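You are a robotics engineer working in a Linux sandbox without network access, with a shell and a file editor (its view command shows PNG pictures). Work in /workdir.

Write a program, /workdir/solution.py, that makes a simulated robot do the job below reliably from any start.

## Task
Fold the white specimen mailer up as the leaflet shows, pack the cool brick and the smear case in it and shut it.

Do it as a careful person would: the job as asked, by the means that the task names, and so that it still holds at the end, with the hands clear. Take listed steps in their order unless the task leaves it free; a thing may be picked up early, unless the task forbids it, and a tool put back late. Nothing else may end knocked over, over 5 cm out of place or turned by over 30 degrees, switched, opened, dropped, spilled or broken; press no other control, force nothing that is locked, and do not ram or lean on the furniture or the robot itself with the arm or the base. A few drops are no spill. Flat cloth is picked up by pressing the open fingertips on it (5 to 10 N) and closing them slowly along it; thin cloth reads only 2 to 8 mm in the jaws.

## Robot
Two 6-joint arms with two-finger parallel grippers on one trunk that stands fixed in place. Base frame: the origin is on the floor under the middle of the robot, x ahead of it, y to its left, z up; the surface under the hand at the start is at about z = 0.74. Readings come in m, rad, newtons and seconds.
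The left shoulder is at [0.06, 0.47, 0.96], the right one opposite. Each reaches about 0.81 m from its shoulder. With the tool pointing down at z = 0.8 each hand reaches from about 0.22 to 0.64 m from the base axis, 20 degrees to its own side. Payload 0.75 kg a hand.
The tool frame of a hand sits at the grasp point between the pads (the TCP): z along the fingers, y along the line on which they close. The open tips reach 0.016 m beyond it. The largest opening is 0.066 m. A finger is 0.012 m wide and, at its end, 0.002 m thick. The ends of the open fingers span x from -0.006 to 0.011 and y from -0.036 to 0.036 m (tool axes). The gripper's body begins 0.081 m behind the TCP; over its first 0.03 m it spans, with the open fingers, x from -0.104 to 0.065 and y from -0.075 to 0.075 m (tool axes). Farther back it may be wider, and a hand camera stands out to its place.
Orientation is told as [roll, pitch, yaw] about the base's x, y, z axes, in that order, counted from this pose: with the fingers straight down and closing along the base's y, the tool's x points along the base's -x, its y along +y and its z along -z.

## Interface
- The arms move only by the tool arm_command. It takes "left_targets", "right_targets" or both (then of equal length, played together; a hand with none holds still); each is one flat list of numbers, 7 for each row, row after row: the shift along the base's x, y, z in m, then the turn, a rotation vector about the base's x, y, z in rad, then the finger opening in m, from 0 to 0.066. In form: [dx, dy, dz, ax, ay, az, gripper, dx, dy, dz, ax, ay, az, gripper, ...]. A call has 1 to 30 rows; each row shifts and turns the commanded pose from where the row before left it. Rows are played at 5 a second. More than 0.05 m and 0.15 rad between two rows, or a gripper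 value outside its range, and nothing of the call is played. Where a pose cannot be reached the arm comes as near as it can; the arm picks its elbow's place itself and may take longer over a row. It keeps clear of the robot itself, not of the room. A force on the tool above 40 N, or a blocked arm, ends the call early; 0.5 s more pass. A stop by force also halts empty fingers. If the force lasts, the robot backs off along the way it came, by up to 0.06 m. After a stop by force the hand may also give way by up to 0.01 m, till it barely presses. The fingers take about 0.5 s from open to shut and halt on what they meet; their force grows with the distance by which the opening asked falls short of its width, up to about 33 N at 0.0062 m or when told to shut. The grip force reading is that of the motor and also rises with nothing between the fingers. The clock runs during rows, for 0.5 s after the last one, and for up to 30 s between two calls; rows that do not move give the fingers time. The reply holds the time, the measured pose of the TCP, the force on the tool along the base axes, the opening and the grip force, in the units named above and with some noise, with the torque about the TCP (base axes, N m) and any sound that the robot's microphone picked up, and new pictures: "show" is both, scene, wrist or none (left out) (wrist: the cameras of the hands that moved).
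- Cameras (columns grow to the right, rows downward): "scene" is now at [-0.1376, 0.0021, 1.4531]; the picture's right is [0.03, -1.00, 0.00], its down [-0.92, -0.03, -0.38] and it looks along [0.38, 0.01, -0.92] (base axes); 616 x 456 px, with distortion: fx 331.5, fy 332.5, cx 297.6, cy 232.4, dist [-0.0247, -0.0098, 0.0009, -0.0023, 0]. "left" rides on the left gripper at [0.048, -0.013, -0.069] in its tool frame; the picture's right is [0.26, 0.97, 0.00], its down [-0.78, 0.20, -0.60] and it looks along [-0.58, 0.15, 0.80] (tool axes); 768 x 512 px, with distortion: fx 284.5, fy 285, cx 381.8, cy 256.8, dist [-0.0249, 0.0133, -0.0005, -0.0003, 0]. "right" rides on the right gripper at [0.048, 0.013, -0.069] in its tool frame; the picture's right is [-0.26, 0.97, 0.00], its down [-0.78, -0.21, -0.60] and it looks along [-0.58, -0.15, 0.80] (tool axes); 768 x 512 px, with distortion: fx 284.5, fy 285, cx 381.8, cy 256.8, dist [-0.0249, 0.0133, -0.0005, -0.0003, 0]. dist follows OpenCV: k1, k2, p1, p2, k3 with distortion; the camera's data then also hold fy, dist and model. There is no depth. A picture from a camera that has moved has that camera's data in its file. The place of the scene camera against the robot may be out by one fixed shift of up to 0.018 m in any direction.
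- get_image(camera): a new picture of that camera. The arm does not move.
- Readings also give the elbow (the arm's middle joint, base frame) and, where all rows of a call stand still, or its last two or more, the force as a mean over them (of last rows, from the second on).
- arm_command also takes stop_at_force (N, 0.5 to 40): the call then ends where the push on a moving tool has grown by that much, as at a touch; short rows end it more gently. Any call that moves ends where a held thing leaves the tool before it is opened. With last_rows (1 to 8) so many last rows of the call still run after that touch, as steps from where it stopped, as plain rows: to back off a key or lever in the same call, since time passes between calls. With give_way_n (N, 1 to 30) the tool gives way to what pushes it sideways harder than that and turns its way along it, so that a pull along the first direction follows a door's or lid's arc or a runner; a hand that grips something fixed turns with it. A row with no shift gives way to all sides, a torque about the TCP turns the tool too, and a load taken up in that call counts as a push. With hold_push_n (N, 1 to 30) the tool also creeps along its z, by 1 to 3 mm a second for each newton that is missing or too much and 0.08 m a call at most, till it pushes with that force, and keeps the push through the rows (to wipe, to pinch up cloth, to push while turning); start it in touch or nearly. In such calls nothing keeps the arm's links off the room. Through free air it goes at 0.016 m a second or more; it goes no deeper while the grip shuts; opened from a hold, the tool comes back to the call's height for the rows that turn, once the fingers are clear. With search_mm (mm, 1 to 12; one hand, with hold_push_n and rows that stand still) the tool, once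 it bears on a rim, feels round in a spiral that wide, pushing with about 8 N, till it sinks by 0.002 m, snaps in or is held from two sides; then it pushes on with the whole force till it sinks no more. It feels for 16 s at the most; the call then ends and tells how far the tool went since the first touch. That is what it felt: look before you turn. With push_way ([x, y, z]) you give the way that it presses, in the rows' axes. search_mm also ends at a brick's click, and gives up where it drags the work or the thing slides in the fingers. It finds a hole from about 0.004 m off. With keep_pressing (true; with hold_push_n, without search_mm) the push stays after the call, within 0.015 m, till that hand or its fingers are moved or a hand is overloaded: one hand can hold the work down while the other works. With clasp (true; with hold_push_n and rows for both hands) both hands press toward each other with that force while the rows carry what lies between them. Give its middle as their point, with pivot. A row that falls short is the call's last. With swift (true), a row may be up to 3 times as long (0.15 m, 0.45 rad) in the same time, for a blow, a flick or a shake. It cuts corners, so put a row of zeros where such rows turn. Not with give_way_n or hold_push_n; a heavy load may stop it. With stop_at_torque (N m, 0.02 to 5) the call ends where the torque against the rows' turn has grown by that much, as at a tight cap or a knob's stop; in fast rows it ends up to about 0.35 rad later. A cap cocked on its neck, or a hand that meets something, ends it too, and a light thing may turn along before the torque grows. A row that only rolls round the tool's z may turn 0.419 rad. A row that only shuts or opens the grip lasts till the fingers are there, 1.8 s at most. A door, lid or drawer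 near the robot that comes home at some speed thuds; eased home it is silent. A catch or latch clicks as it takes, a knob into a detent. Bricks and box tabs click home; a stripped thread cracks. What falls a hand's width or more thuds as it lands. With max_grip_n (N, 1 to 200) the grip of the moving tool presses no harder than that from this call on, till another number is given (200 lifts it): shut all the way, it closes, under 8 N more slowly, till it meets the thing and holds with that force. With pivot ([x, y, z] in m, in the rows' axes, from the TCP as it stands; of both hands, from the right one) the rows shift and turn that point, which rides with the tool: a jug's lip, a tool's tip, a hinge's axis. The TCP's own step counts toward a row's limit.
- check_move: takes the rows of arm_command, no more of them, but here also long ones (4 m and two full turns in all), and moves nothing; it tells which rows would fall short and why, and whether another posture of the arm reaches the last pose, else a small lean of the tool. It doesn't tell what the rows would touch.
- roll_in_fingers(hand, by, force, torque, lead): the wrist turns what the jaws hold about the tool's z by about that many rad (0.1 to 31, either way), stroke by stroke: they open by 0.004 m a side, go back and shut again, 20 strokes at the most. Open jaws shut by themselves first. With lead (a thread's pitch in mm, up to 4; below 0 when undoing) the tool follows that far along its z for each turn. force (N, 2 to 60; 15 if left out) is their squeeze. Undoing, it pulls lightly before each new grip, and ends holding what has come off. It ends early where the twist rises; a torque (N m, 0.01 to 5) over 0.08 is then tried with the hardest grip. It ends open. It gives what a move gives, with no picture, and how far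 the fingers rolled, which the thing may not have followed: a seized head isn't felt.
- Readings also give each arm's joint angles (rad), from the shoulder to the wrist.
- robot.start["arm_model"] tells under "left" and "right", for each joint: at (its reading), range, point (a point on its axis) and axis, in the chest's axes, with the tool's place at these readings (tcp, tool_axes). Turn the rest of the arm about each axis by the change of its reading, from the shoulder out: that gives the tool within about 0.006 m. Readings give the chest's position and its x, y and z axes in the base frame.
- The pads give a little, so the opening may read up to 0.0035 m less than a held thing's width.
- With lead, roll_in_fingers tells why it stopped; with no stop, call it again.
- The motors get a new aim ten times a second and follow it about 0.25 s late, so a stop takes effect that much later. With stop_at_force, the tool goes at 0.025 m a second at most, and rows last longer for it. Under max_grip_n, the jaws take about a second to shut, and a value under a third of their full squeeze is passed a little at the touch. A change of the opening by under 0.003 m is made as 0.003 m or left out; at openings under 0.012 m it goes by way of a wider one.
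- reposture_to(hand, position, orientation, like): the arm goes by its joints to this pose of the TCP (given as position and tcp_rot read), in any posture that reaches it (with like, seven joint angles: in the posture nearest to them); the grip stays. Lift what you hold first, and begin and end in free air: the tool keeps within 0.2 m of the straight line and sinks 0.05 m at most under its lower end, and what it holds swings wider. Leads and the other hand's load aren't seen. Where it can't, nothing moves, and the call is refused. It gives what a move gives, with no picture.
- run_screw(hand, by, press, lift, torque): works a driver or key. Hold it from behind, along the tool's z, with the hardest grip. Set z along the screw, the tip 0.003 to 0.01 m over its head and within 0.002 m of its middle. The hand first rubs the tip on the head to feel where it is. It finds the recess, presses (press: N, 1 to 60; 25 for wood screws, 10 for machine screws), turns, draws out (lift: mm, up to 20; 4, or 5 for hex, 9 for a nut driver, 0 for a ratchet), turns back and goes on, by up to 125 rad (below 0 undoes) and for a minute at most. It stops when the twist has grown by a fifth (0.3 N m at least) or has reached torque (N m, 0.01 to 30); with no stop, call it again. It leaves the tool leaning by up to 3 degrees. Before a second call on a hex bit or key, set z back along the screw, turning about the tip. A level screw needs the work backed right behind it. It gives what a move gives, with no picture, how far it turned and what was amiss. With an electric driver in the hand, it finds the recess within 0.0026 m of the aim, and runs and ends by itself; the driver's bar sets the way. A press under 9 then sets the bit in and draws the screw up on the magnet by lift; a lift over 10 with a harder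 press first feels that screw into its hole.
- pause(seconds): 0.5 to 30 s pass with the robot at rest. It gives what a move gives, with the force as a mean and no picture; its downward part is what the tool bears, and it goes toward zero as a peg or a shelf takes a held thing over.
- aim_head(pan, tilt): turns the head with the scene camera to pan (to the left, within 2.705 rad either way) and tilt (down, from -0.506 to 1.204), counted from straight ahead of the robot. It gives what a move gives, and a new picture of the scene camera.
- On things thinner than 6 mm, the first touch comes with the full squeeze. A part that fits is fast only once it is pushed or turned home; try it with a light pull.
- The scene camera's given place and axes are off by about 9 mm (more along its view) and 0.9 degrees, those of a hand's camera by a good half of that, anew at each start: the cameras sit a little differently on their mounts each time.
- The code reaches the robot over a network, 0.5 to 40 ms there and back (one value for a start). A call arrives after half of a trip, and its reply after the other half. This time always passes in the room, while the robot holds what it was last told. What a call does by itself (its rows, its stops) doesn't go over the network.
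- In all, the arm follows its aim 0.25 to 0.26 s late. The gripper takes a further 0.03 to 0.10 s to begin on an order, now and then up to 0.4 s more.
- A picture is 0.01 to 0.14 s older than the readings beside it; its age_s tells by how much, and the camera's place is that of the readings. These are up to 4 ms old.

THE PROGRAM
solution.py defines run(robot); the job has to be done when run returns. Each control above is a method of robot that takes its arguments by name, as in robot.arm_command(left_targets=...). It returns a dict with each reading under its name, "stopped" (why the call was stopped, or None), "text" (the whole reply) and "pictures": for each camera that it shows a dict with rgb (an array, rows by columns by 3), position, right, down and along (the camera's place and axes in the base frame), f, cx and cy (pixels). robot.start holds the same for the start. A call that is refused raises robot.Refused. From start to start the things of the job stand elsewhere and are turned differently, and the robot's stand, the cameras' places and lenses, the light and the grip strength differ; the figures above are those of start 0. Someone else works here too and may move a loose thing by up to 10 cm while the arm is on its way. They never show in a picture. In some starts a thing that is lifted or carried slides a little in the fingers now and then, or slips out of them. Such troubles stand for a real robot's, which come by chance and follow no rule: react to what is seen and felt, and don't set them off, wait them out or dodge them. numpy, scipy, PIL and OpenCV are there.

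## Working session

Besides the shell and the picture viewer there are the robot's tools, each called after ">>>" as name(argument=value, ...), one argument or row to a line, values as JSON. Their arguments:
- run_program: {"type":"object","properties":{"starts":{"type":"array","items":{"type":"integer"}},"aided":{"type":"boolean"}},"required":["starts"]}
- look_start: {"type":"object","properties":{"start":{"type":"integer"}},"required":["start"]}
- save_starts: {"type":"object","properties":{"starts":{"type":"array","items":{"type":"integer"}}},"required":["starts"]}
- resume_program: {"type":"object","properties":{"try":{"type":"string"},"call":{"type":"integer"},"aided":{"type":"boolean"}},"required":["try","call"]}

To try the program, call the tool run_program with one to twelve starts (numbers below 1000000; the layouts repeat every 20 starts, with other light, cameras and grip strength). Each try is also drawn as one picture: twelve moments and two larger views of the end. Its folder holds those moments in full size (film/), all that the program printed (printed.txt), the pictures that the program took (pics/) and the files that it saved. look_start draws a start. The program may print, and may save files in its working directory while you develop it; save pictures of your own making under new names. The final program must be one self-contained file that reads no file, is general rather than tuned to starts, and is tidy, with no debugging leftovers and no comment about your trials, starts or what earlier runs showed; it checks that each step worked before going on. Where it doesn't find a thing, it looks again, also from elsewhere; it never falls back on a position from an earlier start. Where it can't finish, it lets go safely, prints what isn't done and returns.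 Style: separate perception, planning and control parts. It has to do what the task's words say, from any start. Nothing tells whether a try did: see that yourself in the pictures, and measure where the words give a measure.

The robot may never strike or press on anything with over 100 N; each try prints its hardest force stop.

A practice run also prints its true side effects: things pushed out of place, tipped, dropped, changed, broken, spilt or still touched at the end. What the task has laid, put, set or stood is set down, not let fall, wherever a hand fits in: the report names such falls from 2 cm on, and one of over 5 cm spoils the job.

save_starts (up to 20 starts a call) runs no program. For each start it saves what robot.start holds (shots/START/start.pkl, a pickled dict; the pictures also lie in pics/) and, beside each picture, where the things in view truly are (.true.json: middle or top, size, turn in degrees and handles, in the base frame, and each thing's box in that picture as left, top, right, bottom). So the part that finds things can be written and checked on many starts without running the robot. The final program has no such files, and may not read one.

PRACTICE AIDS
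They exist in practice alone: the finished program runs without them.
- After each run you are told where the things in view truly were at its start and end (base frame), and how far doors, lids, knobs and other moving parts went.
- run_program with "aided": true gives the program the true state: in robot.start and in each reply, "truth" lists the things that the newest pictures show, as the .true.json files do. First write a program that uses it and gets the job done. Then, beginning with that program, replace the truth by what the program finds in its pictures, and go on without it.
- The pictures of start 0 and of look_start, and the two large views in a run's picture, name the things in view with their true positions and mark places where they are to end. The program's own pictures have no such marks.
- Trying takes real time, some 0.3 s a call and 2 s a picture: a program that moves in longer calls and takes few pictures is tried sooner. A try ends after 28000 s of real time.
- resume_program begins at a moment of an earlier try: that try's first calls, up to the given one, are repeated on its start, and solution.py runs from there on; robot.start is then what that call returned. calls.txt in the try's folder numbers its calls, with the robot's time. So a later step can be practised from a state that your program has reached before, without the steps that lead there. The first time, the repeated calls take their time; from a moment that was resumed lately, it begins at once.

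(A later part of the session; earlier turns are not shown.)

```bash
cd /workdir && cat src/g_job.py src/e_job.py
```

```text
# ======================================================================================
# The job
# ======================================================================================

EARS = tuple(f"{side} {wall} ear" for side in HANDS for wall in ("back", "front"))
FOLDING_HALF_WIDTH = 0.31


class Job(Folder):
    """The steps in the leaflet's order; each is attempted till the pictures show that it is done."""

    def note(self, *args):
        pass

    def achieve(self, aim, attempt, done, creases=(), tries=5):
        """`attempt` and `done` are told how many attempts have gone before."""
        for number in range(tries):
            if done(number):
                return
            try:
                attempt(number)
            except Setback as setback:
                print(f"Setback while trying to {aim}: {setback}")
                self.withdraw()
            if creases:
                self.inspect(*creases)
        if not done(tries):
            raise Unfinished(aim)

    def bend(self, aim, attempt, least, creases):
        """Gets creases to their least angles; each new attempt bends further, and is let off with a little less."""
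        self.achieve(aim, lambda number: attempt(3 * min(number, 2)),
                     lambda number: all(self.angles[crease] > angle - max(number - 1, 0) for crease, angle in least.items()),
                     {*least, *creases})

    def prepare(self):
        self.achieve("find the mailer", lambda _: self.survey(), lambda _: self.mailer is not None)
        for item in self.items:
            self.achieve(f"find the {item.name}", lambda _: self.find(item), lambda _: item.pose is not None)
        for item in self.items:
            self.achieve(f"set the {item.name} aside", lambda _: self.set_aside(item),
                         lambda _: item.pose is not None and np.abs(item.points()[:, 1]).min() > FOLDING_HALF_WIDTH, tries=8)

    def walls(self):
        self.achieve("crease the back wall", lambda _: self.crease_back(), lambda _: self.angles["back"] > 28,
                     ("back", "lid"), tries=10)
        self.bend("crease the front wall", lambda _: self.crease_front(), {"front": 20}, WALLS)
        self.bend("fold the back wall up", self.fold_back, {"back": 82}, WALLS)
        self.bend("fold the front wall up", self.fold_front, {"front": 84}, WALLS + EARS)

    def ears(self):
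        for hand in HANDS:
            self.bend(f"fold the {hand} ears in", lambda further: self.fold_ears(hand, further),
                      {f"{hand} back ear": 84, f"{hand} front ear": 84}, WALLS)
        self.bend("stand the walls upright", self.square_walls, {"front": 85, "back": 82}, WALLS)

    def side(self, hand):
        outer, inner = f"{hand} outer", f"{hand} inner"

        def end_is_raised(_):
            return (panel_poses(self.angles)[inner] @ (0, SIDE[hand] * INNER_END, 0))[2] > 7 * MM or self.angles[outer] > 25

        self.achieve(f"lift the {hand} flap", lambda _: self.pry_flap(hand), end_is_raised, (outer, inner))
        self.bend(f"raise the {hand} wall", lambda _: self.raise_flap(hand), {outer: 25}, [inner])
        self.achieve(f"latch the {hand} wall", lambda _: self.close_side(hand), lambda _: self.is_latched(hand),
                     (*WALLS, outer, inner), tries=9)
        self.angles.update(flap_angles(hand, 90, 88, 92))

    def packing(self):
        for item in self.items:
            self.achieve(f"pack the {item.name}", lambda _: self.pack(item), lambda _: self.is_packed(item), WALLS, tries=8)

    def closing(self):
        self.bend("fold the tuck flap", self.fold_tuck, {"tuck": 52}, ["lid"])
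        for hand in ("right", "left"):
            self.bend(f"fold the {hand} wing in", lambda further: self.fold_wing(hand, further), {f"{hand} wing": 86}, ["lid"])
        self.achieve("shut the lid", lambda _: self.shut_lid(), lambda _: self.angles["back"] + self.angles["lid"] > 174,
                     (*WALLS, "tuck"))

    def work(self):
        self.prepare()
        self.walls()
        self.ears()
        self.side("right")
        self.side("left")
        self.packing()
        self.closing()

    def clear_hands(self):
        """Puts down what is still carried and takes the hands away from the work."""
        self.withdraw()
        for item in filter(None, map(self.load, HANDS)):
            with suppress(Setback):
                self.set_aside(item)
        with suppress(Setback):
            self.park()


def run(robot):
    job = Job(Rig(robot))
    try:
        job.work()
        print("The mailer is folded, packed and shut.")
    except Unfinished as aim:
        print(f"Not done: could not {aim}, nor what comes after it.")
    job.clear_hands()


# ======================================================================================
# Basic skills
# ======================================================================================

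class Workbench:
    """The rig together with what is known of the things on the table: looking, and the basic moves."""

    def __init__(self, rig):
        self.rig = rig
        self.mailer = None                               # as last seen, and as the moves since should have left it
        self.last_seen = dict.fromkeys(CREASES, 0.0)     # its creases when it was last measured
        self.certainty = 0.0                             # the share of its edges that were then found
        self.last_glimpse = Pose()                       # its pose when the scene camera last saw it alone
        self.items = [Item("cool brick", "blue", mm(100, 52, 16)), Item("smear case", "red", mm(84, 40, 16))]

    @property
    def angles(self):
        return self.mailer.angles

    # ---- looking ----

    def find_blank(self):
        """The scene camera's view of the flat blank, and roughly where that lies."""
        middle = table_pose(0.35, 0, 0)
        for pan, tilt in ((0.0, 0.95), (0.35, 1.05), (-0.35, 1.05)):
            self.rig.take(self.rig.robot.aim_head(pan=pan, tilt=tilt))
            self.wait(0.5)
            view = self.rig.look("scene")
            _, du, dv, turn, _ = match_blank(view, middle, 0.3, np.radians(np.arange(-60, 61, 4)))
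            blank = middle @ table_pose(du, dv, turn, 0)
            sighting = Sighting(view, blank)
            if sighting.good:
                return sighting, blank
        raise Setback("the flat mailer is not to be seen")

    def survey(self):
        """Finds the flat blank and uses it to calibrate the arms and the cameras."""
        rig = self.rig
        self.park()
        first, blank = self.find_blank()
        sightings = [first]
        for hand in HANDS:
            for pose in survey_poses(hand, blank):
                self.move(hand, pose, OPEN)
                self.wait(0.5)
                sightings.append(Sighting(rig.look(hand), blank))
            self.move(hand, parked(hand))
        if Sighting(rig.look("scene"), blank).camera.inverse().gap(first.camera.inverse())[0] > 6 * MM:
            raise Setback("the mailer was moved")
        sightings = [sighting for sighting in sightings if sighting.good]
        blank, strains = rig.calibration.solve(sightings, blank)
        for arm in rig.arms.values():
            arm.restart()
        agreeing = [sighting.view.camera for sighting, strain in zip(sightings, strains) if strain < 3]
        self.note("strains", strains.round(1))
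        if min(agreeing.count(hand) for hand in HANDS) < 4:
            raise Setback("the pictures of the mailer do not agree")
        self.mailer = Mailer(blank)

    def measure(self, *creases):
        """Updates the mailer's pose and the given creases from the scene camera and the hands that stand back."""
        cameras = [hand for hand in HANDS
                   if self.rig.tool(hand).near(self.mailer.pose @ watching(hand), 0.08, 0.5) and not self.load(hand)]
        views = [self.rig.look(camera) for camera in ("scene", *cameras)]
        mailer, self.certainty = track_mailer(views, shape_guesses(self.mailer, self.last_seen), creases)
        if self.certainty < 0.45:
            raise Setback("the mailer is not to be seen")
        self.mailer, self.last_seen = mailer, dict(mailer.angles)

    def confirm_place(self):
        """Makes sure that nobody has moved the mailer while a hand was on its way."""
        mailer = locate_mailer(self.rig.look("scene"), self.mailer)
        if mailer is None:
            return
        known, self.last_glimpse = (self.mailer.pose, self.last_glimpse), mailer.pose
        if not any(mailer.pose.near(pose, 5 * MM, 0.05) for pose in known) or not mailer.pose.near(known[0], 15 * MM, 0.15):
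            self.mailer = mailer
            raise Setback("the mailer was moved")

    def find(self, item):
        """Searches the table for an item with the scene camera, then with the hands' cameras."""
        self.park()
        for camera, pose in [("scene", None)] + [(hand, pose) for hand in HANDS for pose in lookout_poses(hand)]:
            if pose is not None:
                self.move(OTHER[camera], parked(OTHER[camera]))
                self.move(camera, pose)
            item.pose = locate_item(self.rig.look(camera), item, np.array([0.38, 0, TABLE_Z]), (0.16, 0.6))
            if item.pose is not None:
                return
        raise Setback(f"the {item.name} is not to be seen")

    # ---- moving through free air ----

    def room(self, hand, but=None):
        things = [thing for thing in [self.mailer, *self.items] if thing not in (None, but) and thing.pose is not None]
        points = np.vstack([np.zeros((0, 3))] + [thing.points() for thing in things])
        other = OTHER[hand]
        return Room(hand, points, self.rig.joints(other), self.rig.arms[other].width, self.load(hand))

    def move(self, hand, pose, opening=None):
        """Takes a hand to a pose, round everything that is in the way."""
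        arm = self.rig.arms[hand]
        opening = arm.grip if opening is None else opening
        end = inverse(hand, pose)
        if end is None or joint_margin(end) < 0.04:
            raise Setback(f"the {hand} hand cannot reach {np.round(pose.p, 3)}")
        self.rig.swing(hand, plan_transit(self.room(hand), self.rig.joints(hand), end, max(opening, arm.width)), opening)

    def move_both(self, poses):
        """Opens the hands and takes them to their poses, first the one that has reached farther across."""
        for hand in sorted(poses, key=lambda hand: SIDE[hand] * (self.rig.tool(hand) @ mm(0, 0, -100) - poses[hand].p)[1]):
            if not self.rig.tool(hand).near(poses[hand], 0.02, 0.15):
                self.move(hand, poses[hand], None if self.load(hand) else OPEN)

    def stand_back(self, *hands):
        self.move_both({hand: self.mailer.pose @ watching(hand) for hand in hands})

    def park(self):
        self.move_both({hand: parked(hand) for hand in HANDS})

    def slide(self, hand, *shifts):
        """Shifts a hand in straight lines, each shift counted from where it is now."""
        start = self.rig.goal(hand)
        self.rig.follow({hand: [start.shifted(shift) for shift in shifts]}, step=12 * MM, free=True)

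    def draw_back(self, hand, distance):
        self.slide(hand, -distance * self.rig.goal(hand).R[:, 2])

    def withdraw(self):
        """After a setback: lets go of the card and takes the hands out of the work, the higher one first."""
        rig = self.rig
        for hand in sorted(HANDS, key=lambda hand: -rig.tool(hand).p[2]):
            arm = rig.arms[hand]
            arm.restart()
            if self.room(hand).gap(rig.joints(hand), arm.width) < 15 * MM:
                with suppress(Setback):
                    if arm.grip < arm.width - MM and not self.load(hand):
                        rig.grip({hand: arm.width + 0.015}, max_grip_n=200)
                    back = -rig.goal(hand).R[:, 2] + (0, 0, 0.2)
                    self.slide(hand, 0.01 * back, 0.065 * back)

    def wait(self, seconds):
        self.rig.take(self.rig.robot.pause(seconds=seconds))

    # ---- touching ----

    def lead(self, hand, poses, step_mm, pushes=None, openings=None, free=False):
        """Leads one hand through poses given in the mailer's frame, as are the pushes."""
        frame = self.mailer.pose
        self.rig.follow({hand: [frame @ pose for pose in poses]}, None if openings is None else {hand: openings},
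                        step_mm * MM, free, None if pushes is None else {hand: np.array(pushes) @ frame.R.T})

    def trail(self, hand):
        """How far a hand's fingertips are from where they were sent."""
        return self.rig.tool(hand) @ TIP - self.rig.goal(hand) @ TIP

    def relax(self, hand):
        self.rig.follow({hand: [self.rig.tool(hand)]})

    def insist(self, hand):
        """Pushes harder till a loaded hand no longer trails sideways, where the arm is soft; gives the push."""
        rig, goal = self.rig, self.rig.goal(hand)
        sideways = unit(np.cross((0, 0, 1), goal.p - shoulder(hand)))
        for _ in range(4):
            trail = self.trail(hand) @ sideways
            if abs(trail) < 1.5 * MM:
                break
            rig.follow({hand: [goal] * 2}, pushes={hand: rig.arms[hand].push - np.clip(200 * trail, -2, 2) * sideways})
        return self.mailer.pose.R.T @ rig.arms[hand].push

    def land(self, poses, force):
        """Sets fingertips down from just above and presses; gives how far above its pose each hand came to rest."""
        rig, rises = self.rig, dict.fromkeys(poses, 0.0)

        def press(forces):
            rig.follow({hand: [pose.shifted((0, 0, rises[hand] + z)) for z in mm(1.5, 0, 0)] for hand, pose in poses.items()},
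                       step=2 * MM, pushes={hand: np.outer((0.2, 0.6, 1), (0, 0, -forces[hand])) for hand in poses})

        rig.follow({hand: [pose.shifted(mm(0, 0, 6))] for hand, pose in poses.items()}, step=6 * MM, free=True)
        probing = {hand: max(force, 3 * MM / rig.arms[hand].softness()) for hand in poses}
        for _ in range(4):
            press(probing)
            rises = {hand: rise + self.trail(hand)[2] for hand, rise in rises.items()}
            if max(abs(self.trail(hand)[2]) for hand in poses) < MM:
                break
        if max(probing.values()) > force + 1:
            press(dict.fromkeys(poses, force))
        for hand in poses:
            rig.arms[hand].holding = True
        self.note("landed", {hand: round(rise / MM, 1) for hand, rise in rises.items()})
        return rises

    def approach(self, hand, pose, opening):
        """Brings a hand to a pose in the frame of the mailer, which nothing holds yet."""
        self.move(hand, self.mailer.pose @ pose, opening)
        self.confirm_place()

    def hold(self, hand, u, v, R, opening=0.0, force=13):
        """Holds the mailer down at a point of a panel that lies flat."""
        pose = touching(mm(u, v, CARD / MM), R, opening)
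        self.approach(hand, pose.shifted(mm(0, 0, 25)), opening)
        self.land({hand: self.mailer.pose @ pose}, force)

    def bear_on_wall(self, hand, u, v, lean):
        """Presses on the top of a finished side wall with the side of a finger."""
        s = SIDE[hand]
        pose = touching(mm(u, v * s, 61.5), attitude(0, lean * s, 0))
        self.approach(hand, pose.shifted(mm(0, 5 * s, 22)), 0.0)
        self.land({hand: self.mailer.pose @ pose}, 11)

    def leave_wall(self, hand):
        self.rig.follow({hand: [self.rig.goal(hand), self.rig.tool(hand).shifted(mm(0, 0, 1))]}, free=True)
        self.draw_back(hand, 0.035)

    def lead_braced(self, hand, poses, step_mm, pushes):
        """Leads a hand that pushes along the table, while the holding hand, soft sideways, leans against that push."""
        rig, holder, frame = self.rig, OTHER[hand], self.mailer.pose
        pushes, held = np.array(pushes) @ frame.R.T, rig.goal(holder)
        sideways = unit(np.cross((0, 0, 1), held.p - shoulder(holder)))
        braces = -0.45 * np.outer(pushes @ sideways, sideways) + rig.arms[holder].push * (0, 0, 1)
        rig.follow({hand: [frame @ pose for pose in poses], holder: [held]}, step=step_mm * MM,
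                   pushes={hand: pushes, holder: braces})

    def lift_off(self, *hands):
        start = {hand: self.rig.tool(hand) for hand in hands}
        self.rig.follow({hand: [self.rig.goal(hand), start[hand].shifted(mm(0, 0, 4)), start[hand].shifted(mm(0, 0, 25))]
                         for hand in hands}, step=10 * MM, free=True)

    def pinch(self, hand):
        """Shuts the jaws on a panel."""
        self.rig.grip({hand: 0.0})
        self.check_pinch(hand)

    def check_pinch(self, hand):
        if self.rig.arms[hand].width < 0.8 * MM:
            raise Setback(f"the {hand} hand does not hold the card")

    def pinch_wall(self, hand):
        """Holds the mailer by a finished side wall; gives the hand's pose in the mailer's frame."""
        pose = placed(mm(-22, SIDE[hand] * 95, 32), attitude(-28, 0, 0))
        self.approach(hand, pose @ Pose(mm(0, 0, -55)), 0.034)
        self.lead(hand, [pose], 8, free=True)
        self.pinch(hand)
        return pose

    def let_go_wall(self, hand):
        self.relax(hand)
        self.rig.grip({hand: 0.03})
        self.draw_back(hand, 0.055)

    # ---- carrying the items ----

    def load(self, hand):
        """The item that a hand carries, if it is still between the jaws."""
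        for item in self.items:
            if item.hand == hand:
                if abs(self.rig.arms[hand].width - item.size[1]) < 7 * MM:
                    return item
                item.hand = None
        return None

    def check_load(self, hand, item):
        if self.load(hand) is not item:
            raise Setback(f"the {item.name} is not in the jaws")

    def pick(self, item):
        """Takes an item from where it lies, unless a hand carries it already."""
        if item.hand and self.load(item.hand):
            return
        if item.pose is None:
            self.find(item)
        rig, hand = self.rig, "left" if item.pose.p[1] > 0 else "right"
        grip = self.reach_over(item, hand)
        grasp = item.pose @ grip
        rig.follow({hand: [grasp.shifted(mm(0, 0, 65)), grasp.shifted(mm(0, 0, 25))]}, step=12 * MM, free=True)
        rig.follow({hand: [grasp]}, step=4 * MM)
        rig.grip({hand: 0.0}, rows=2, max_grip_n=14)
        item.pose, item.hand, item.grip = None, hand, grip
        self.check_load(hand, item)

    def reach_over(self, item, hand):
        """Brings the open hand over an item, following it if it is found elsewhere; gives the grip to take."""
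        for _ in range(7):
            grip = easiest(self.room(hand, but=item), [item.pose], block_grips(hand), OPEN)
            if grip is None:
                self.nudge(item, hand)
            elif self.hover(item, hand, item.pose @ grip, OPEN):
                return grip
        raise Setback(f"the {hand} hand finds no grip on the {item.name}")

    def hover(self, item, hand, pose, opening):
        """Brings a hand above a pose at an item; tells whether the item still lies as it did."""
        expected = item.pose
        self.move(hand, pose.shifted(mm(0, 0, 80) + 0.025 * pose.R[:, 0] * (1, 1, 0)), opening)
        self.look_at(item, hand)
        return item.pose.near(expected, 10 * MM, 0.2)

    def nudge(self, item, hand):
        """Drags an item that lies too cramped for the jaws toward open table, with a fingertip on its top."""
        touch = easiest(self.room(hand, but=item), [Pose()], fingertip_poses(hand, item), 0.0)
        if touch is None:
            item.pose = None
            raise Setback(f"the {hand} hand cannot get at the {item.name}")
        if not self.hover(item, hand, touch, 0.0):
            return
        way = unit(((0.38, 0.4 * SIDE[hand], 0) - item.pose.p) * (1, 1, 0))
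        self.land({hand: touch}, 5)
        self.rig.follow({hand: [self.rig.goal(hand).shifted(0.06 * way)]}, step=5 * MM, pushes={hand: 2 * way - (0, 0, 5)})
        item.pose = item.pose.shifted(0.06 * way)
        self.lift_off(hand)

    def look_at(self, item, camera):
        """Updates the pose of an item from a camera that has it in view."""
        expected, item.pose = item.pose, locate_item(self.rig.look(camera), item, item.pose.p, 0.1)
        if item.pose is None:
            raise Setback(f"the {item.name} is not where it was")
        if item.pose.R[:, 0] @ expected.R[:, 0] < 0:
            item.pose = item.pose @ Pose(R=rot_z(np.pi))

    def set_down(self, item, pose):
        """Lowers a carried item from above `pose` till it rests, lets go of it and looks where it lies."""
        hand = item.hand
        self.check_load(hand, item)
        self.land({hand: pose @ item.grip}, 3)
        self.check_load(hand, item)
        self.rig.grip({hand: self.rig.arms[hand].width + 7 * MM}, max_grip_n=200)
        item.pose, item.hand = pose, None
        self.slide(hand, mm(0, 0, 30), mm(-8, 0, 80))
        self.look_at(item, hand)
```

```bash
cd /workdir && cat dev/lib.py dev/vt.py dev/rec.py dev/vlid.py dev/vlid2.py dev/vlid3.py dev/probe.py dev/stub.py dev/calls.py; ls runs | tail -40
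```

```text
import glob,pickle,json
for _f in sorted(glob.glob('/workdir/src/[a-y]_*.py')): exec(compile(open(_f).read(),_f,'exec'))
np.set_printoptions(precision=2,suppress=True,linewidth=200)
def mkview(cam,r,pic=None):
    pic=pic or r['pictures'][cam]
    if cam=='scene': return View(cam,pic)
    tool=Pose(r[cam+'_position'],Rotation.from_euler('xyz',r[cam+'_tcp_rot']).as_matrix()@FINGERS_DOWN)
    qm=np.array(r[cam+'_joint angles'])[[0,1,3,4,5,6]]; q=inverse(cam,tool,qm)
    if q is None or abs(q-qm).max()>0.01: q=qm
    return View(cam,pic,q,tool)
NAMES={'front wall':'front','back wall':'back','tuck flap':'tuck','lid':'lid'}
for _s in HANDS:
    for a,b in (('front ear','front ear'),('back ear','back ear'),('lid wing','wing'),('outer wall','outer'),('wall top','top'),('inner wall','inner')): NAMES[f'{_s} {a}']=f'{_s} {b}'
def truth(reply):
    ang={};other={}
    for t in reply.get('truth',[]):
        n=t['name'].replace('white specimen mailer','').strip()
        if 'now' in t: ang[NAMES[n]]=t['now']
        else: other[n or 'box']=t
    return ang,other
def short(n): return ''.join(w[0] for w in n.split()).upper() if ' ' in n else n
LAST={}
def tell(rig,tag=''):
    ang,o=truth(rig.reply); b=o.get('box',{})
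    extra=[l for l in rig.reply['text'].split('\n') if not l.startswith(('time_s','left_','right_','chest','head')) and 'joints allow' not in l]
    print(f"#{rig.robot.n} {tag}",' '.join(f'{short(k)}={v:.1f}' for k,v in sorted(ang.items()) if abs(v-LAST.get(k,0))>0.7),f'n{len(ang)}',[round(x*1000) for x in b.get('centre',[])],b.get('yaw'),b.get('tilt') or ''); LAST.update({k:v for k,v in ang.items() if abs(v-LAST.get(k,0))>0.7})
class Counter:
    def __init__(s,r,n=0): s._r=r; s.n=n; s.start=r.start; s.Refused=r.Refused
    def __getattr__(s,k):
        f=getattr(s._r,k)
        def g(**kw):
            s.n+=1; r=s.last=f(**kw)
            ex=[l for l in r.get('text','').split('\n') if l.strip() and not l.startswith(('time_s','left_','right_','chest','head')) and 'joints allow' not in l and 'picture' not in l and l!='taken' and 'stops so far' not in l]
            if ex: print(f' <{s.n}',*[re.sub(r'stopped in row (\d+) \((.).*held thing left.*',r'\2slip',l.replace('; the commanded pose is now the measured one','').replace('heard: ',''))[:150] for l in ex],end='>')
            return r
        return g
def save(rig,name,**kw):
    r=rig.robot; rig.robot=None; rep=rig.reply; rig.reply=None
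    d=dict(arms={h:dict(vars(a),aim=(a.aim.p,a.aim.R),reading=None) for h,a in rig.arms.items()},cal=rig.calibration.values,n=r.n,kw={k:(('Pose',v.p,v.R) if isinstance(v,Pose) else v) for k,v in kw.items()})
    pickle.dump(d,open(name+'.pkl','wb')); rig.robot=r; rig.reply=rep; print('saved',name,'at call',r.n)
def load(robot,path):
    d=pickle.load(open(path,'rb')); rig=Rig(Counter(robot,d['n'])); rig.calibration.values=d['cal']
    for h,a in rig.arms.items():
        v=d['arms'][h]; a.aim=Pose(*v['aim']); a.grip=v['grip']; a.sense=v['sense']
    return rig,{k:(Pose(*v[1:]) if isinstance(v,tuple) and v[0]=='Pose' else v) for k,v in d['kw'].items()}
def tip(rig,h,box,c=TIP): return (box.inverse()@rig.tool(h)@c)*1000
def M(*a): return np.array(a,float)*MM
def snap(rig,name,cams=('scene',)):
    ims=[]
    for c in cams:
        v=rig.look(c); im=v.raw[...,::-1]
        if c=='scene': im=cv2.resize(im[60:330,130:490],None,fx=512/270,fy=512/270,interpolation=cv2.INTER_CUBIC)
        else: im=im[::-1,::-1]
        ims.append(im)
    cv2.imwrite(f'v_{rig.robot.n:03d}_{name}.jpg',np.hstack(ims))
import copy
SNAP={}; NOTES={}
def _plain(v):
    if isinstance(v,Pose): return ('Pose',v.p.copy(),v.R.copy())
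    if isinstance(v,dict): return {k:_plain(x) for k,x in v.items()}
    return copy.deepcopy(v)
def _rich(v):
    if isinstance(v,tuple) and len(v)==3 and isinstance(v[0],str) and v[0]=='Pose': return Pose(*v[1:])
    if isinstance(v,dict): return {k:_rich(x) for k,x in v.items()}
    return v
def _snap(rig):
    if not hasattr(rig.robot,'n'): return
    SNAP[rig.robot.n]=_plain(dict(arms={h:dict(aim=a.aim,grip=a.grip,sense=a.sense,goal=a.goal,turning_point=a.turning_point,push=a.push) for h,a in rig.arms.items()},cal=rig.calibration.values,notes={k:(v() if callable(v) else v) for k,v in NOTES.items()}))
def _wrap(name):
    f=getattr(Rig,name)
    def g(self,*a,**k):
        _snap(self)
        try: return f(self,*a,**k)
        finally: _snap(self)
    setattr(Rig,name,g)
for _n in ('play','grip','look'): _wrap(_n)
import atexit; atexit.register(lambda: SNAP and pickle.dump(SNAP,open('states.pkl','wb')))
def padcal(c): return {k:(v if k=='scene' else np.r_[v,np.zeros(18-len(v))]) for k,v in c.items()}
def resume(robot,run,call):
    S=pickle.load(open(f'/workdir/runs/{run}/states.pkl','rb')); SNAP.update({k:v for k,v in S.items() if k<=call})
    d=_rich(S[max(k for k in S if k<=call)]); rig=Rig(Counter(robot,call)); rig.calibration.values=padcal(d['cal'])
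    for h,a in rig.arms.items(): vars(a).update(d['arms'][h])
    NOTES.update(d['notes']); return rig
def true_box(rig):
    """Box pose from truth (yaw from panel centres where there are some)."""
    ang,o=truth(rig.reply); b=o['box']; c=np.array(b['centre']); yaw=np.radians(b['yaw']+90)
    return table_pose(c[0],c[1],yaw)
def ang(rig): return truth(rig.reply)[0]
def D(**k): return {n.replace('_',' '):v for n,v in k.items()}
def press(rig,h,pose,force,grip=None):
    g=None if grip is None else {h:grip}
    rig.follow({h:[pose.shifted((0,0,0.02))]},g,step=0.02,free=True)
    rig.follow({h:[pose.shifted((0,0,0.005))]},step=0.004,free=True)
    rig.follow({h:[pose]},step=0.002,pushes={h:(0,0,-1)})
    at=Pose((*pose.p[:2],rig.tool(h).p[2]),pose.R)
    rig.follow({h:[pose]*2},pushes={h:[(0,0,-force/2),(0,0,-force)]})
    return at
def tipdown(pt,R,w=0): 
    c=lowest_corner(R,w); P=placed(pt,R,TIP); return P.shifted((0,0,pt[2]-(P@c)[2]))
def look_truth(rig): rig.look('scene')
LOG=[]
_send=Rig.send
def _logged(self,rows,options):
    ok=_send(self,rows,options)
    r=self.reply
    LOG.append(dict(n=getattr(self.robot,'n',0),moved=list(rows),opt=options,ok=ok,t=r['time_s'],**{h:dict(aim=(a.aim.p,a.aim.R),q=a.joints.copy(),F=np.array(r.get(h+'_mean force',r[h+'_contact_force'])),T=np.array(r[h+'_torque']),sense=a.sense.copy(),w=a.width) for h,a in self.arms.items()}))
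    return ok
Rig.send=_logged
atexit.register(lambda: LOG and pickle.dump(LOG,open('log.pkl','wb')))
def TB(reply):
    """true box pose, refined from panel pivots"""
    a,o=truth(reply); b=o['box']; yaw=np.radians(b['yaw']+90); src=[(0,0)]; dst=[b['centre'][:2]]
    for t in reply['truth']:
        n=NAMES.get(t['name'].replace('white specimen mailer','').strip())
        if n and PANELS[n].parent=='base': src.append(PANELS[n].pivot[:2]); dst.append(t['pivot'][:2])
    src=np.array(src,float); dst=np.array(dst)
    f=lambda x: np.r_[((src@rot_z(x[2])[:2,:2].T+x[:2]-dst)/0.0003).ravel(),(x[2]-yaw)/0.005]
    x=least_squares(f,[*b['centre'][:2],yaw]).x
    return table_pose(*x)
exec(open('/workdir/dev/clear.py').read())

BRIEF=('squared','half','gripped')
class Dev(Job):
    """the job, with records and comparison against the truth"""
    talk=False; snaps=False; cams=('scene',); watch='right'
    def __init__(s,rig):
        super().__init__(rig)
        if NOTES.get('B') is not None: s.mailer=Mailer(NOTES.get('B'),NOTES.get('A')); s.last_seen=dict(s.angles)
        NOTES['B']=lambda:s.mailer and s.mailer.pose; NOTES['A']=lambda:s.mailer and s.mailer.angles
        for it in s.items:
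            it.pose=NOTES.get(it.name); NOTES[it.name]=lambda it=it:it.pose
        s.seen={}; look=rig.look
        def looking(c):
            v=look(c); s.seen[c]=rig.robot.last; return v
        rig.look=looking
    B=property(lambda s:s.mailer.pose)
    def record(s,kind,prior,**extra):
        rig=s.rig; pics={}; A={}; O={}; B=None
        for c,r in s.seen.items():
            p=dict(r['pictures'][c]); a,o=truth(r); A.update(a); O.update(o)
            p['rgb']=cv2.imencode('.jpg',np.asarray(p['rgb'])[...,::-1],[cv2.IMWRITE_JPEG_QUALITY,97,cv2.IMWRITE_JPEG_SAMPLING_FACTOR,cv2.IMWRITE_JPEG_SAMPLING_FACTOR_444])[1]; pics[c]=p
            if c=='scene' and 'box' in o: B=TB(r)
        _snap(rig)
        pickle.dump(_plain(dict(pics=pics,A=A,O=O,B=B,prior=prior and dict(pose=prior.pose,angles=prior.angles),cal=rig.calibration.values,arms={h:dict(joints=a.joints,reading=a.reading,width=a.width) for h,a in rig.arms.items()},**extra)),open(f'{kind}_{rig.robot.n:03d}.pkl','wb'))
        return B,A,O
    def measure(s,*creases):
        s.seen={}; prior=s.mailer; before=s.last_seen
        try: super().measure(*creases)
        finally: B,A,O=s.record('m',prior,creases=creases,before=before)
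        print(f' #{s.rig.robot.n}',*(s.B.p[:2]*1000).round().astype(int),f'{np.degrees(yaw_of(s.B)):.0f}°',*[f'{short(c)}={s.angles[c]:.0f}'+(f'(true {A[c]:.0f})' if abs(A.get(c,s.angles[c])-s.angles[c])>3.5 and 'inner' not in c else '') for c in sorted(creases,key=CREASES.index)],*([f'c{s.certainty:.2f}'] if s.certainty<0.85 else []),end=';')
    def look_at(s,item,camera):
        s.seen={}; guess=item.pose
        try: super().look_at(item,camera)
        finally: s.record('i',s.mailer,item=item.name,guess=guess)
        g=item.pose.gap(guess); print(f' #{s.rig.robot.n} {g[0]*1000:.0f}mm {np.degrees(g[1]):.0f}°',end=';')
    def achieve(s,aim,attempt,*a,**k):
        def told(number):
            _snap(s.rig); print(f"\n@{s.rig.robot.n} {aim.replace('the ','')}{' AGAIN' if number else ''}:",end=''); attempt(number)
        return super().achieve(aim,told,*a,**k)
    def st(s,t,h=None,c=TIP): tell(s.rig,f"{t} "+(f"{tip(s.rig,h,s.B,c).round(1)} F{s.rig.arms[h].force.round(0)} w{s.rig.arms[h].width*1000:.1f}" if h else ''))
    def note(s,*a):
        if a[0]=='strains': print(f' {len(a[1])} strains max {a[1].max()}',end=''); return
        if a[0]=='landed': print(' z',*a[1].values(),end=','); return
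        if a[0] in BRIEF and 'truth' in s.rig.robot.start:
            h='left' if s.angles['left outer']>20 else 'right'; s.rig.look(h); A=ang(s.rig) or truth(s.rig.robot.last)[0]; A=truth(s.rig.robot.last)[0]
            print(f" {a[0]}",'/'.join(f"{A.get(h+' '+k,np.nan):.0f}" for k in ('outer','top','inner')),f"F{s.rig.arms[h].force[2]:.0f}",end=','); return
        if not s.talk: return
        if s.snaps: snap(s.rig,str(a[0]).replace(' ','')[:12],s.cams)
        else:
            for c in s.cams: s.rig.look(c)
        print(); s.st(' '.join(map(str,a)),s.watch)
def whole(d,*steps):
    try:
        for step in steps or (d.work,): step()
        print('\nDONE')
    except Unfinished as e: print('\nUNFINISHED',e)
    d.clear_hands()
def dispatch(robot,table):
    """picks the (run, call) whose time matches the resumed moment"""
    def when(run,call):
        for l in open(f'/workdir/runs/{run}/calls.txt'):
            w=l.split()
            if w and w[0]==str(call): return float(w[1])
        return 1e9
    t=robot.start['time_s']
    if t<1: return whole(Dev(Rig(Counter(robot))))
    key=min(table,key=lambda k:abs(when(*k)-t)); print('resumed',key)
    table[key](Dev(resume(robot,*key)))
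def loud(d,watch,*cams):
    d.talk=True; d.snaps=True; d.watch=watch; d.cams=cams or ('scene',)
"""python3 dev/vt.py 'glob' [draw]: test the tracker on recorded measurements"""
import sys,time
exec(open('/workdir/dev/rec.py').read())
rows=[]
for f in sorted(glob.glob('/workdir/runs/'+sys.argv[1]+'*.pkl')):
    d=rec(f); V=[d['views'][c] for c in ('scene','left','right') if c in d['views']]; t=time.time()
    C=[c for c in d['creases'] if not c.endswith('top')]; m0=Mailer(d['prior']['pose'],d['prior']['angles'])
    m,cert=track_mailer(V,shape_guesses(m0,d.get('before') or {**m0.angles,'lid':-30,'tuck':63}),C)
    print(f[14:-4],((m.pose.p-d['B'].p)[:2]*1000).round(1),np.degrees(yaw_of(m.pose)-yaw_of(d['B'])).round(1),*[f"{short(c)}={m.angles[c]:.0f}"+(f"({m.angles[c]-d['A'][c]:+.1f})" if c in d['A'] else '') for c in C],'|',round(cert,2),*[round(Edges(v,m).share_found(),2) for v in V],f'{time.time()-t:.1f}s') if d['B'] else print(f[14:-4],(m.pose.p*1000).round(),*[f"{short(c)}={m.angles[c]:.0f}" for c in C],round(cert,2))
    if len(sys.argv)>2: rows.append(np.hstack([overlay(V[0],m,3)[3*125:3*125+512,3*200:3*400]]+[overlay(v,m)[::-1,::-1] for v in V[1:]]))
if rows: cv2.imwrite('/tmp/a.png',cv2.resize(np.vstack(rows[:4]),None,fx=0.8,fy=0.8,interpolation=cv2.INTER_AREA))
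import os; os.chdir('/tmp')
exec(open('/workdir/dev/lib.py').read())
def rec(path):
    d=_rich(pickle.load(open(path if path[0]=='/' else glob.glob('/workdir/runs/'+path+'*.pkl')[0],'rb'))); cal=Calibration(); cal.values=padcal(d["cal"]); d['views']={}
    for c,p in d['pics'].items():
        p=dict(p,rgb=cv2.imdecode(p['rgb'],1)[...,::-1].copy()); a=d['arms'].get(c)
        v=View(c,p,a['joints'],a['reading']) if a else View(c,p); v.pose=v.expected=cal.camera_pose(v); d['views'][c]=v
        v.hands={h:(forward(h,cal.true_joints(h,a['joints'])),a['width']) for h,a in d['arms'].items()}
    return d

def overlay(v,m,zoom=1,radius=2):
    im=cv2.resize(v.raw[...,::-1],None,fx=zoom,fy=zoom,interpolation=cv2.INTER_CUBIC); e=Edges(v,m); off,ok=e.search(radius)
    for p,k,l in zip(e.pixels,ok,e.line): cv2.circle(im,tuple(np.int32(((p+0.5)*zoom-0.5)*16)),20,((255,0,255) if l else (0,255,0)) if k else (0,0,255),-1,cv2.LINE_AA,4)
    return im
"""lid errors of the tracker on recorded measurements"""
import sys,time
exec(open('/workdir/dev/rec.py').read())
from multiprocessing import Pool
def one(f):
    d=rec(f)
    if 'lid' not in d['creases']: return f,None,d['A']
    V=[d['views'][c] for c in ('scene','left','right') if c in d['views']]
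    C=[c for c in d['creases'] if not c.endswith('top')]; m0=Mailer(d['prior']['pose'],d['prior']['angles'])
    m,cert=track_mailer(V,shape_guesses(m0,d['before']),C)
    return f,(dict(m.angles),cert,C),d['A']
files=sorted(glob.glob('/workdir/runs/'+sys.argv[1]+'/m_*.pkl'))
with Pool(2) as p: R=p.map(one,files,4)
pickle.dump(R,open(sys.argv[2],'wb'))
import pickle,sys,numpy as np
for path in sys.argv[1:]:
    R=pickle.load(open(path,'rb')); errs=[]; run=None; certs=[]
    for k,(f,res,A) in enumerate(R):
        r=f.split('/')[3]
        if r!=run: run=r; print('\n',r[-3:],end=': ')
        if not res: continue
        a,cert,C=res; certs.append(cert)
        t=A.get('lid')
        if a['back']>60: print(f"{f[-7:-4]}:{a['lid']:.0f}"+(f"({a['lid']-t:+.0f})" if t is not None else ''),end=' ')
        if t is not None: errs.append(a['lid']-t)
    print('\n',path,len(errs),'rms',np.sqrt(np.mean(np.square(errs))).round(2),'max',np.abs(errs).max().round(1),'cert',np.mean(certs).round(3),np.min(certs).round(2))
import pickle,numpy as np,sys
A=pickle.load(open(sys.argv[1],'rb'));B=pickle.load(open(sys.argv[2],'rb'))
for (f,a,T),(_,b,_) in zip(A,B):
    if a:
        d={c:(round(float(a[0][c]),1),round(float(b[0][c]),1),T.get(c)) for c in a[2] if abs(a[0][c]-b[0][c])>2.5 and 'inner' not in c}
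        if d or b[1]<a[1]-0.03: print(f[-16:-4],d,round(a[1],2),round(b[1],2))
exec(open('/workdir/dev/lib.py').read())
def run(robot):
    A={};O={}; ims=[]; B=None
    for c in ('scene','left','right'):
        r=robot.get_image(camera=c); a,o=truth(r); A.update(a); O.update(o)
        if 'box' in o and B is None: B=TB(r)
        im=np.asarray(r['pictures'][c]['rgb'])[...,::-1]
        ims.append(cv2.resize(im[130:290,230:410],(576,512),interpolation=cv2.INTER_CUBIC) if c=='scene' else im[::-1,::-1])
    cv2.imwrite('probe.png',np.hstack(ims))
    print({short(k):v for k,v in A.items()}); print('box',B.p*1000,np.degrees(yaw_of(B)))
    s=robot.start
    for h in HANDS:
        T=Pose(s[h+'_position'],Rotation.from_euler('xyz',s[h+'_tcp_rot']).as_matrix()@FINGERS_DOWN)
        print(h,'tip',(B.inverse()@T@TIP)*1000,'F',s[h+'_contact_force'],'w',s[h+'_width'],'gf',s[h+'_grip_force'])
    print(s['stopped'])
exec(open('/workdir/dev/lib.py').read())
def run(robot):
    dispatch(robot,{})
"""python3 dev/calls.py RUN pic_from pic_to : calls with picture names"""
import sys,glob,os
run=sys.argv[1]; a,b=map(int,sys.argv[2:4])
pics=[os.path.basename(p)[:-4] for p in sorted(glob.glob(f'/workdir/runs/{run}/pics/*.png')) if not os.path.basename(p).startswith('000')]
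k=0; cur=0
for l in open(f'/workdir/runs/{run}/calls.txt'):
    w=l.split()
    if not w or not w[0].isdigit(): continue
    name=''
    if w[3] in('get_image','aim_head'): name=pics[k]; cur=int(name.split('_')[0]); k+=1
    if a<=cur<=b: print(f"{w[0]}:{w[1]}{'' if w[3]=='arm_command' else ' '+(name or w[3])}",end=' | ')
087_start9
088_start112
088_start117
088_start118
088_start119
088_start120
088_start123
088_start124
088_start127
089_start112
089_start127
090_start127
091_start127
092_start127
093_start127
094_start201
094_start207
094_start208
094_start210
094_start212
094_start213
094_start215
094_start216
095_start300
095_start302
095_start303
095_start304
095_start305
095_start306
095_start309
095_start311
095_start314
095_start317
095_start318
095_start319
096_start302
096_start314
097_start314
098_start314
099_start314
```

```bash
cd /workdir && for r in 096_start302 096_start314 097_start314 098_start314 099_start314 095_start314; do echo "== $r"; cat runs/$r/printed.txt | cut -c1-260 | head -40; ls runs/$r | head -8 | tr '\n' ' '; done
```

```text
== 096_start302

@0 find mailer: 14 strains max 0.7
@51 find cool brick:
@52 find smear case:
@53 set cool brick aside: #55 1mm 2°; z -1.9, #67 2mm 0°;
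@67 crease back wall: z -1.0 -0.5, #80 309 18 -15°; z -0.7, #86 310 18 -15° back=0 lid=-0; z 0.5, #97 307 21 -17° back=0 lid=-0; z 0.7, #108 306 22 -17° back=15 lid=-2; #125 307 21 -16° back=38 lid=1;
@125 crease front wall: z -0.9 -0.8, #138 408 4 -1°; z -1.1, #161 410 5 -1° front=34 back=37 lid=2;
@161 fold back wall up: z -1.1, #191 401 4 -4° front=34 back=50 lid=29 c0.82;
@191 fold back wall up AGAIN: z -0.9 -0.3, #203 405 2 -0° c0.83; z -0.8, #226 396 0 -3° front=34 back=88 lid=-28 c0.82;
@226 fold front wall up: z -1.0 -0.6, #239 405 1 -1° c0.81; z -0.9, #258 408 1 -0° front=87 back=87 lid=-29 LFE=-12 LBE=-31 RFE=-12 RBE=-31;
@258 fold left ears in: z -0.0, #280 408 1 -0° front=80 back=80 lid=-30 LFE=86 LBE=92;
@280 fold right ears in: z -1.1, #303 408 1 -0° front=83 back=82 lid=-30 RFE=90 RBE=91;
@303 stand walls upright: z -1.3, #324 410 -1 -0° front=88 back=89 lid=-28;
@324 lift: z -1.0, z 0.5, #342 407 1 0° RO=-2 RI=11 c0.82;
@342 raise: z -1.0, #360 407 1 1° RO=49 RI=14 c0.80;
@360 latch: z -0.8, squared 88/97/37 F15, half 89/98/57 F3, <377 rslip> gripped 90/72/108 F-0, <385 click, click> #392 413 9 1° front=87 back=89 lid=-30 RO=90 RI=99;
DONE
calls.txt film film.png i_055.pkl i_067.pkl log.pkl m_080.pkl m_086.pkl == 096_start314

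@0 find mailer: 14 strains max 0.7
@51 find cool brick:
@52 find smear case:
@53 crease back wall: z -0.5 -0.6, #65 307 27 -15°; z 0.2, #71 307 28 -15° back=0 lid=-0; z 0.3, #82 306 29 -16° back=5 lid=-1; z 0.3, #93 306 29 -16° back=17 lid=-0; #110 306 29 -16° back=37 lid=2;
@110 crease front wall: z -0.2 -0.6, #123 404 2 -2°; z 0.2, #145 404 6 -3° front=34 back=37 lid=2;
@145 fold back wall up: z -0.4, #172 397 5 -5° front=34 back=86 lid=-28 c0.83;
@172 fold front wall up: z -0.3 -0.7, #184 405 1 -0° c0.82; z 0.0, #203 408 2 -0° front=88 back=86 lid=-30 LFE=-13 LBE=-30 RFE=-13 RBE=-30;
@203 fold left ears in: z -0.2, #225 408 2 -0° front=81 back=79 lid=-30 LFE=89 LBE=89;
@225 fold right ears in: z -0.1, #247 408 2 0° front=85 back=79 lid=-30 RFE=90 RBE=89;
@247 stand walls upright: z -0.4, #267 409 1 -0° front=88 back=88 lid=-29;
@267 lift: z 0.1, z 0.2, #285 408 3 1° RO=-1 RI=9;
@285 raise: z 0.1, #303 407 2 1° RO=49 RI=12 c0.84;
@303 latch: z 0.2, squared 90/100/28 F16, <316 rslip> half 90/99/58 F4, <321 rslip> gripped 90/70/110 F-0, <328 click, click> #335 405 4 1° front=87 back=88 lid=-31 RO=90 RI=98;
DONE
calls.txt film film.png log.pkl m_065.pkl m_071.pkl m_082.pkl m_093.pkl == 097_start314
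{'RO': 86.1, 'RT': 30.6, 'RI': 102.9, 'RFE': 88.5, 'RBE': 91.3, 'LFE': 90.1, 'front': 80.7, 'LBE': 91.3, 'LO': 0.0, 'back': 88.2, 'RW': 1.4, 'LT': -0.4, 'lid': -31.3}
box [403.4   0.2 740. ] 0.30321771403844905
left tip [-16.58  36.14   4.22] F [1.7, -2.0, 15.5] w 0.0 gf 21.7
right tip [ -1.44 -89.19  36.16] F [-0.2, 1.8, 17.1] w 0.048 gf 7.9
None
calls.txt film film.png pics printed.txt probe.png solution.py == 098_start314
{'RI': 56.6, 'RT': 30.5, 'RO': 90.5, 'RFE': 90.7, 'LFE': 90.1, 'front': 79.7, 'RBE': 91.3, 'LBE': 91.3, 'LO': 0.0, 'back': 88.2, 'RW': 1.4, 'LT': -0.4, 'lid': -31.3}
box [403.4   0.  740. ] 0.19247676629930843
left tip [-16.87  36.32   4.11] F [1.3, -1.1, 20.7] w 0.0 gf 22.1
right tip [ -4.52 -79.95  61.96] F [-3.0, -5.0, 2.7] w 0.0558 gf 0.2
None
calls.txt film film.png pics printed.txt probe.png solution.py == 099_start314
{'RI': 21.4, 'RT': 5.3, 'RFE': 90.7, 'LFE': 90.1, 'LW': -0.0, 'RW': 1.4, 'RO': 48.9, 'LBE': 91.3, 'RBE': 91.3, 'LT': -0.4, 'LO': 0.0, 'LI': 0.3}
box [402.67  -0.   740.  ] 0.24626248312954185
left tip [-61.31 139.29 175.25] F [3.6, -3.0, -0.5] w 0.066 gf 0.0
right tip [ -64.04 -140.48  174.61] F [2.0, 2.5, -1.9] w 0.066 gf 0.1
None
calls.txt film film.png pics printed.txt probe.png solution.py == 095_start314
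Not done: could not latch the right wall, nor what comes after it.
calls.txt film film.png pics printed.txt solution.py 
```

```bash
cd /workdir && python3 dev/calls.py 095_start314 215 350; echo; ls runs/095_start314/pics | head -8; cat runs/095_start314/pics/$(ls runs/095_start314/pics | grep json | sed -n 30p)
```

```text
197:441.4 227_scene | 198:441.4 228_left | 199:441.5 229_right | 200:456.0 | 201:461.0 | 202:461.0 232_scene | 203:462.4 | 204:464.0 | 205:466.1 | 206:467.7 | 207:472.4 | 208:477.4 | 209:477.5 239_scene | 210:477.5 240_left | 211:477.5 241_right | 212:484.2 | 213:484.2 243_scene | 214:485.7 | 215:487.2 | 216:490.4 | 217:492.1 | 218:496.5 | 219:498.0 | 220:500.1 pause | 221:500.8 | 222:509.3 pause | 223:511.5 | 224:512.8 | 225:514.4 | 226:517.5 | 227:523.7 | 228:523.8 259_scene | 229:523.8 260_left | 230:523.8 261_right | 231:534.2 | 232:534.2 263_scene | 233:535.6 | 234:537.2 | 235:541.6 | 236:543.3 | 237:549.9 | 238:555.0 | 239:565.6 pause | 240:568.1 | 241:573.5 | 242:575.2 | 243:581.8 | 244:585.8 | 245:596.3 pause | 246:599.1 | 247:600.6 | 248:603.4 | 249:607.8 | 250:607.8 283_scene | 251:607.8 284_left | 252:607.9 285_right | 253:617.1 | 254:617.1 287_scene | 255:618.6 | 256:620.0 | 257:624.0 | 258:625.8 | 259:632.3 | 260:637.5 | 261:648.0 pause | 262:650.5 | 263:655.9 | 264:657.7 | 265:664.2 | 266:668.2 | 267:678.7 pause | 268:681.6 | 269:683.1 | 270:685.9 | 271:690.6 | 272:690.6 307_scene | 273:690.7 308_left | 274:690.7 309_right | 275:701.5 | 276:701.6 311_scene | 277:703.0 | 278:704.6 | 279:707.9 | 280:709.5 | 281:711.4 | 282:713.2 | 283:718.8 | 284:721.0 | 285:725.5 | 286:727.5 | 287:729.0 | 288:731.4 | 289:732.9 | 290:736.9 | 291:740.7 | 292:740.7 328_scene | 293:740.8 329_left | 294:740.8 330_right | 295:749.1 | 296:749.2 332_scene | 297:750.6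 | 298:752.1 | 299:754.5 | 300:755.6 | 301:757.2 | 302:758.9 | 303:763.7 | 304:767.2 pause | 305:768.2 | 306:769.4 | 307:771.1 | 308:775.9 | 309:778.0 | 310:778.1 346_scene | 311:778.1 347_left | 312:778.2 348_right | 313:787.5 | 314:787.5 350_scene | 315:788.9 | 316:790.5 | 317:793.0 | 318:795.0 | 319:797.1 | 320:803.7 | 321:805.3 | 322:810.8 pause | 323:814.0 | 324:815.1 | 325:816.9 | 326:821.8 | 327:824.0 | 
000_left.json
000_left.png
000_right.json
000_right.png
000_scene.json
000_scene.png
004_scene.json
004_scene.png
{"position": [-0.1163, -0.0, 1.4714], "right": [0.0003, -1.0, 0.0], "down": [-0.813, -0.0003, -0.5822], "along": [0.5822, 0.0002, -0.813], "f": 353.1, "cx": 297.6, "cy": 232.4, "fy": 354.2, "dist": [-0.0247, -0.0098, 0.0009, -0.0023, 0], "model": "radial", "age_s": 0.084}
```

```bash
cd /workdir && awk '$1>=274 && $1<=295' runs/095_start314/calls.txt | cut -c1-200; echo; awk '$1>=247 && $1<=268' runs/096_start314/calls.txt | cut -c1-200
```

```text
274 690.7 s get_image
275 701.5 s arm_command
276 701.6 s get_image
277 703.0 s arm_command
278 704.6 s arm_command
279 707.9 s arm_command
280 709.5 s arm_command
281 711.4 s arm_command
282 713.2 s arm_command
283 718.8 s arm_command
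284 721.0 s arm_command
285 725.5 s arm_command
286 727.5 s arm_command
287 729.0 s arm_command
288 731.4 s arm_command
289 732.9 s arm_command
290 736.9 s arm_command
291 740.7 s arm_command
292 740.7 s get_image
293 740.8 s get_image
294 740.8 s get_image
295 749.1 s arm_command

247 632.9 s get_image
248 643.4 s arm_command
249 643.4 s get_image
250 644.8 s arm_command
251 646.1 s arm_command
252 649.5 s arm_command
253 651.1 s arm_command
254 652.8 s arm_command
255 654.5 s arm_command
256 660.2 s arm_command
257 662.3 s arm_command
258 666.9 s arm_command
259 668.8 s arm_command
260 670.4 s arm_command
261 672.8 s arm_command
262 674.3 s arm_command
263 680.6 s arm_command
264 684.3 s arm_command
265 684.4 s get_image
266 684.4 s get_image
267 684.5 s get_image
268 692.5 s arm_command
```

```bash
cd /workdir && cat dev/tri.py; python3 - <<'E'
import cv2,numpy as np
rows=[]
for n in (259,283,307,328):
    s=cv2.imread(f'/workdir/runs/095_start314/pics/{n}_scene.png'); l=cv2.imread(f'/workdir/runs/095_start314/pics/{n+1}_left.png')[::-1,::-1]; r=cv2.imread(f'/workdir/runs/095_start314/pics/{n+2}_right.png')[::-1,::-1]
    rows.append(np.hstack([cv2.resize(s[130:290,220:400],(576,512),interpolation=cv2.INTER_CUBIC),l,r]))
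cv2.imwrite('/tmp/a.png',cv2.resize(np.vstack(rows),None,fx=0.8,fy=0.8,interpolation=cv2.INTER_AREA))
E
```

```text
"""python3 dev/tri.py RUN n n n: rows of scene/left/right pictures starting at picture n"""
import sys,cv2,numpy as np,os
run=sys.argv[1]; rows=[]
for n in map(int,sys.argv[2:]):
    p=f'/workdir/runs/{run}/pics/'
    s=cv2.imread(p+f'{n:03d}_scene.png'); row=[cv2.resize(s[110:280,200:420],(497,384),interpolation=cv2.INTER_CUBIC)]
    for k,c in ((1,'left'),(2,'right')):
        im=cv2.imread(p+f'{n+k:03d}_{c}.png'); row.append(np.zeros((384,512,3),np.uint8) if im is None else im[::-1,::-1][128:,128:640])
    rows.append(np.hstack(row))
cv2.imwrite('/tmp/a.png',np.vstack(rows))
```

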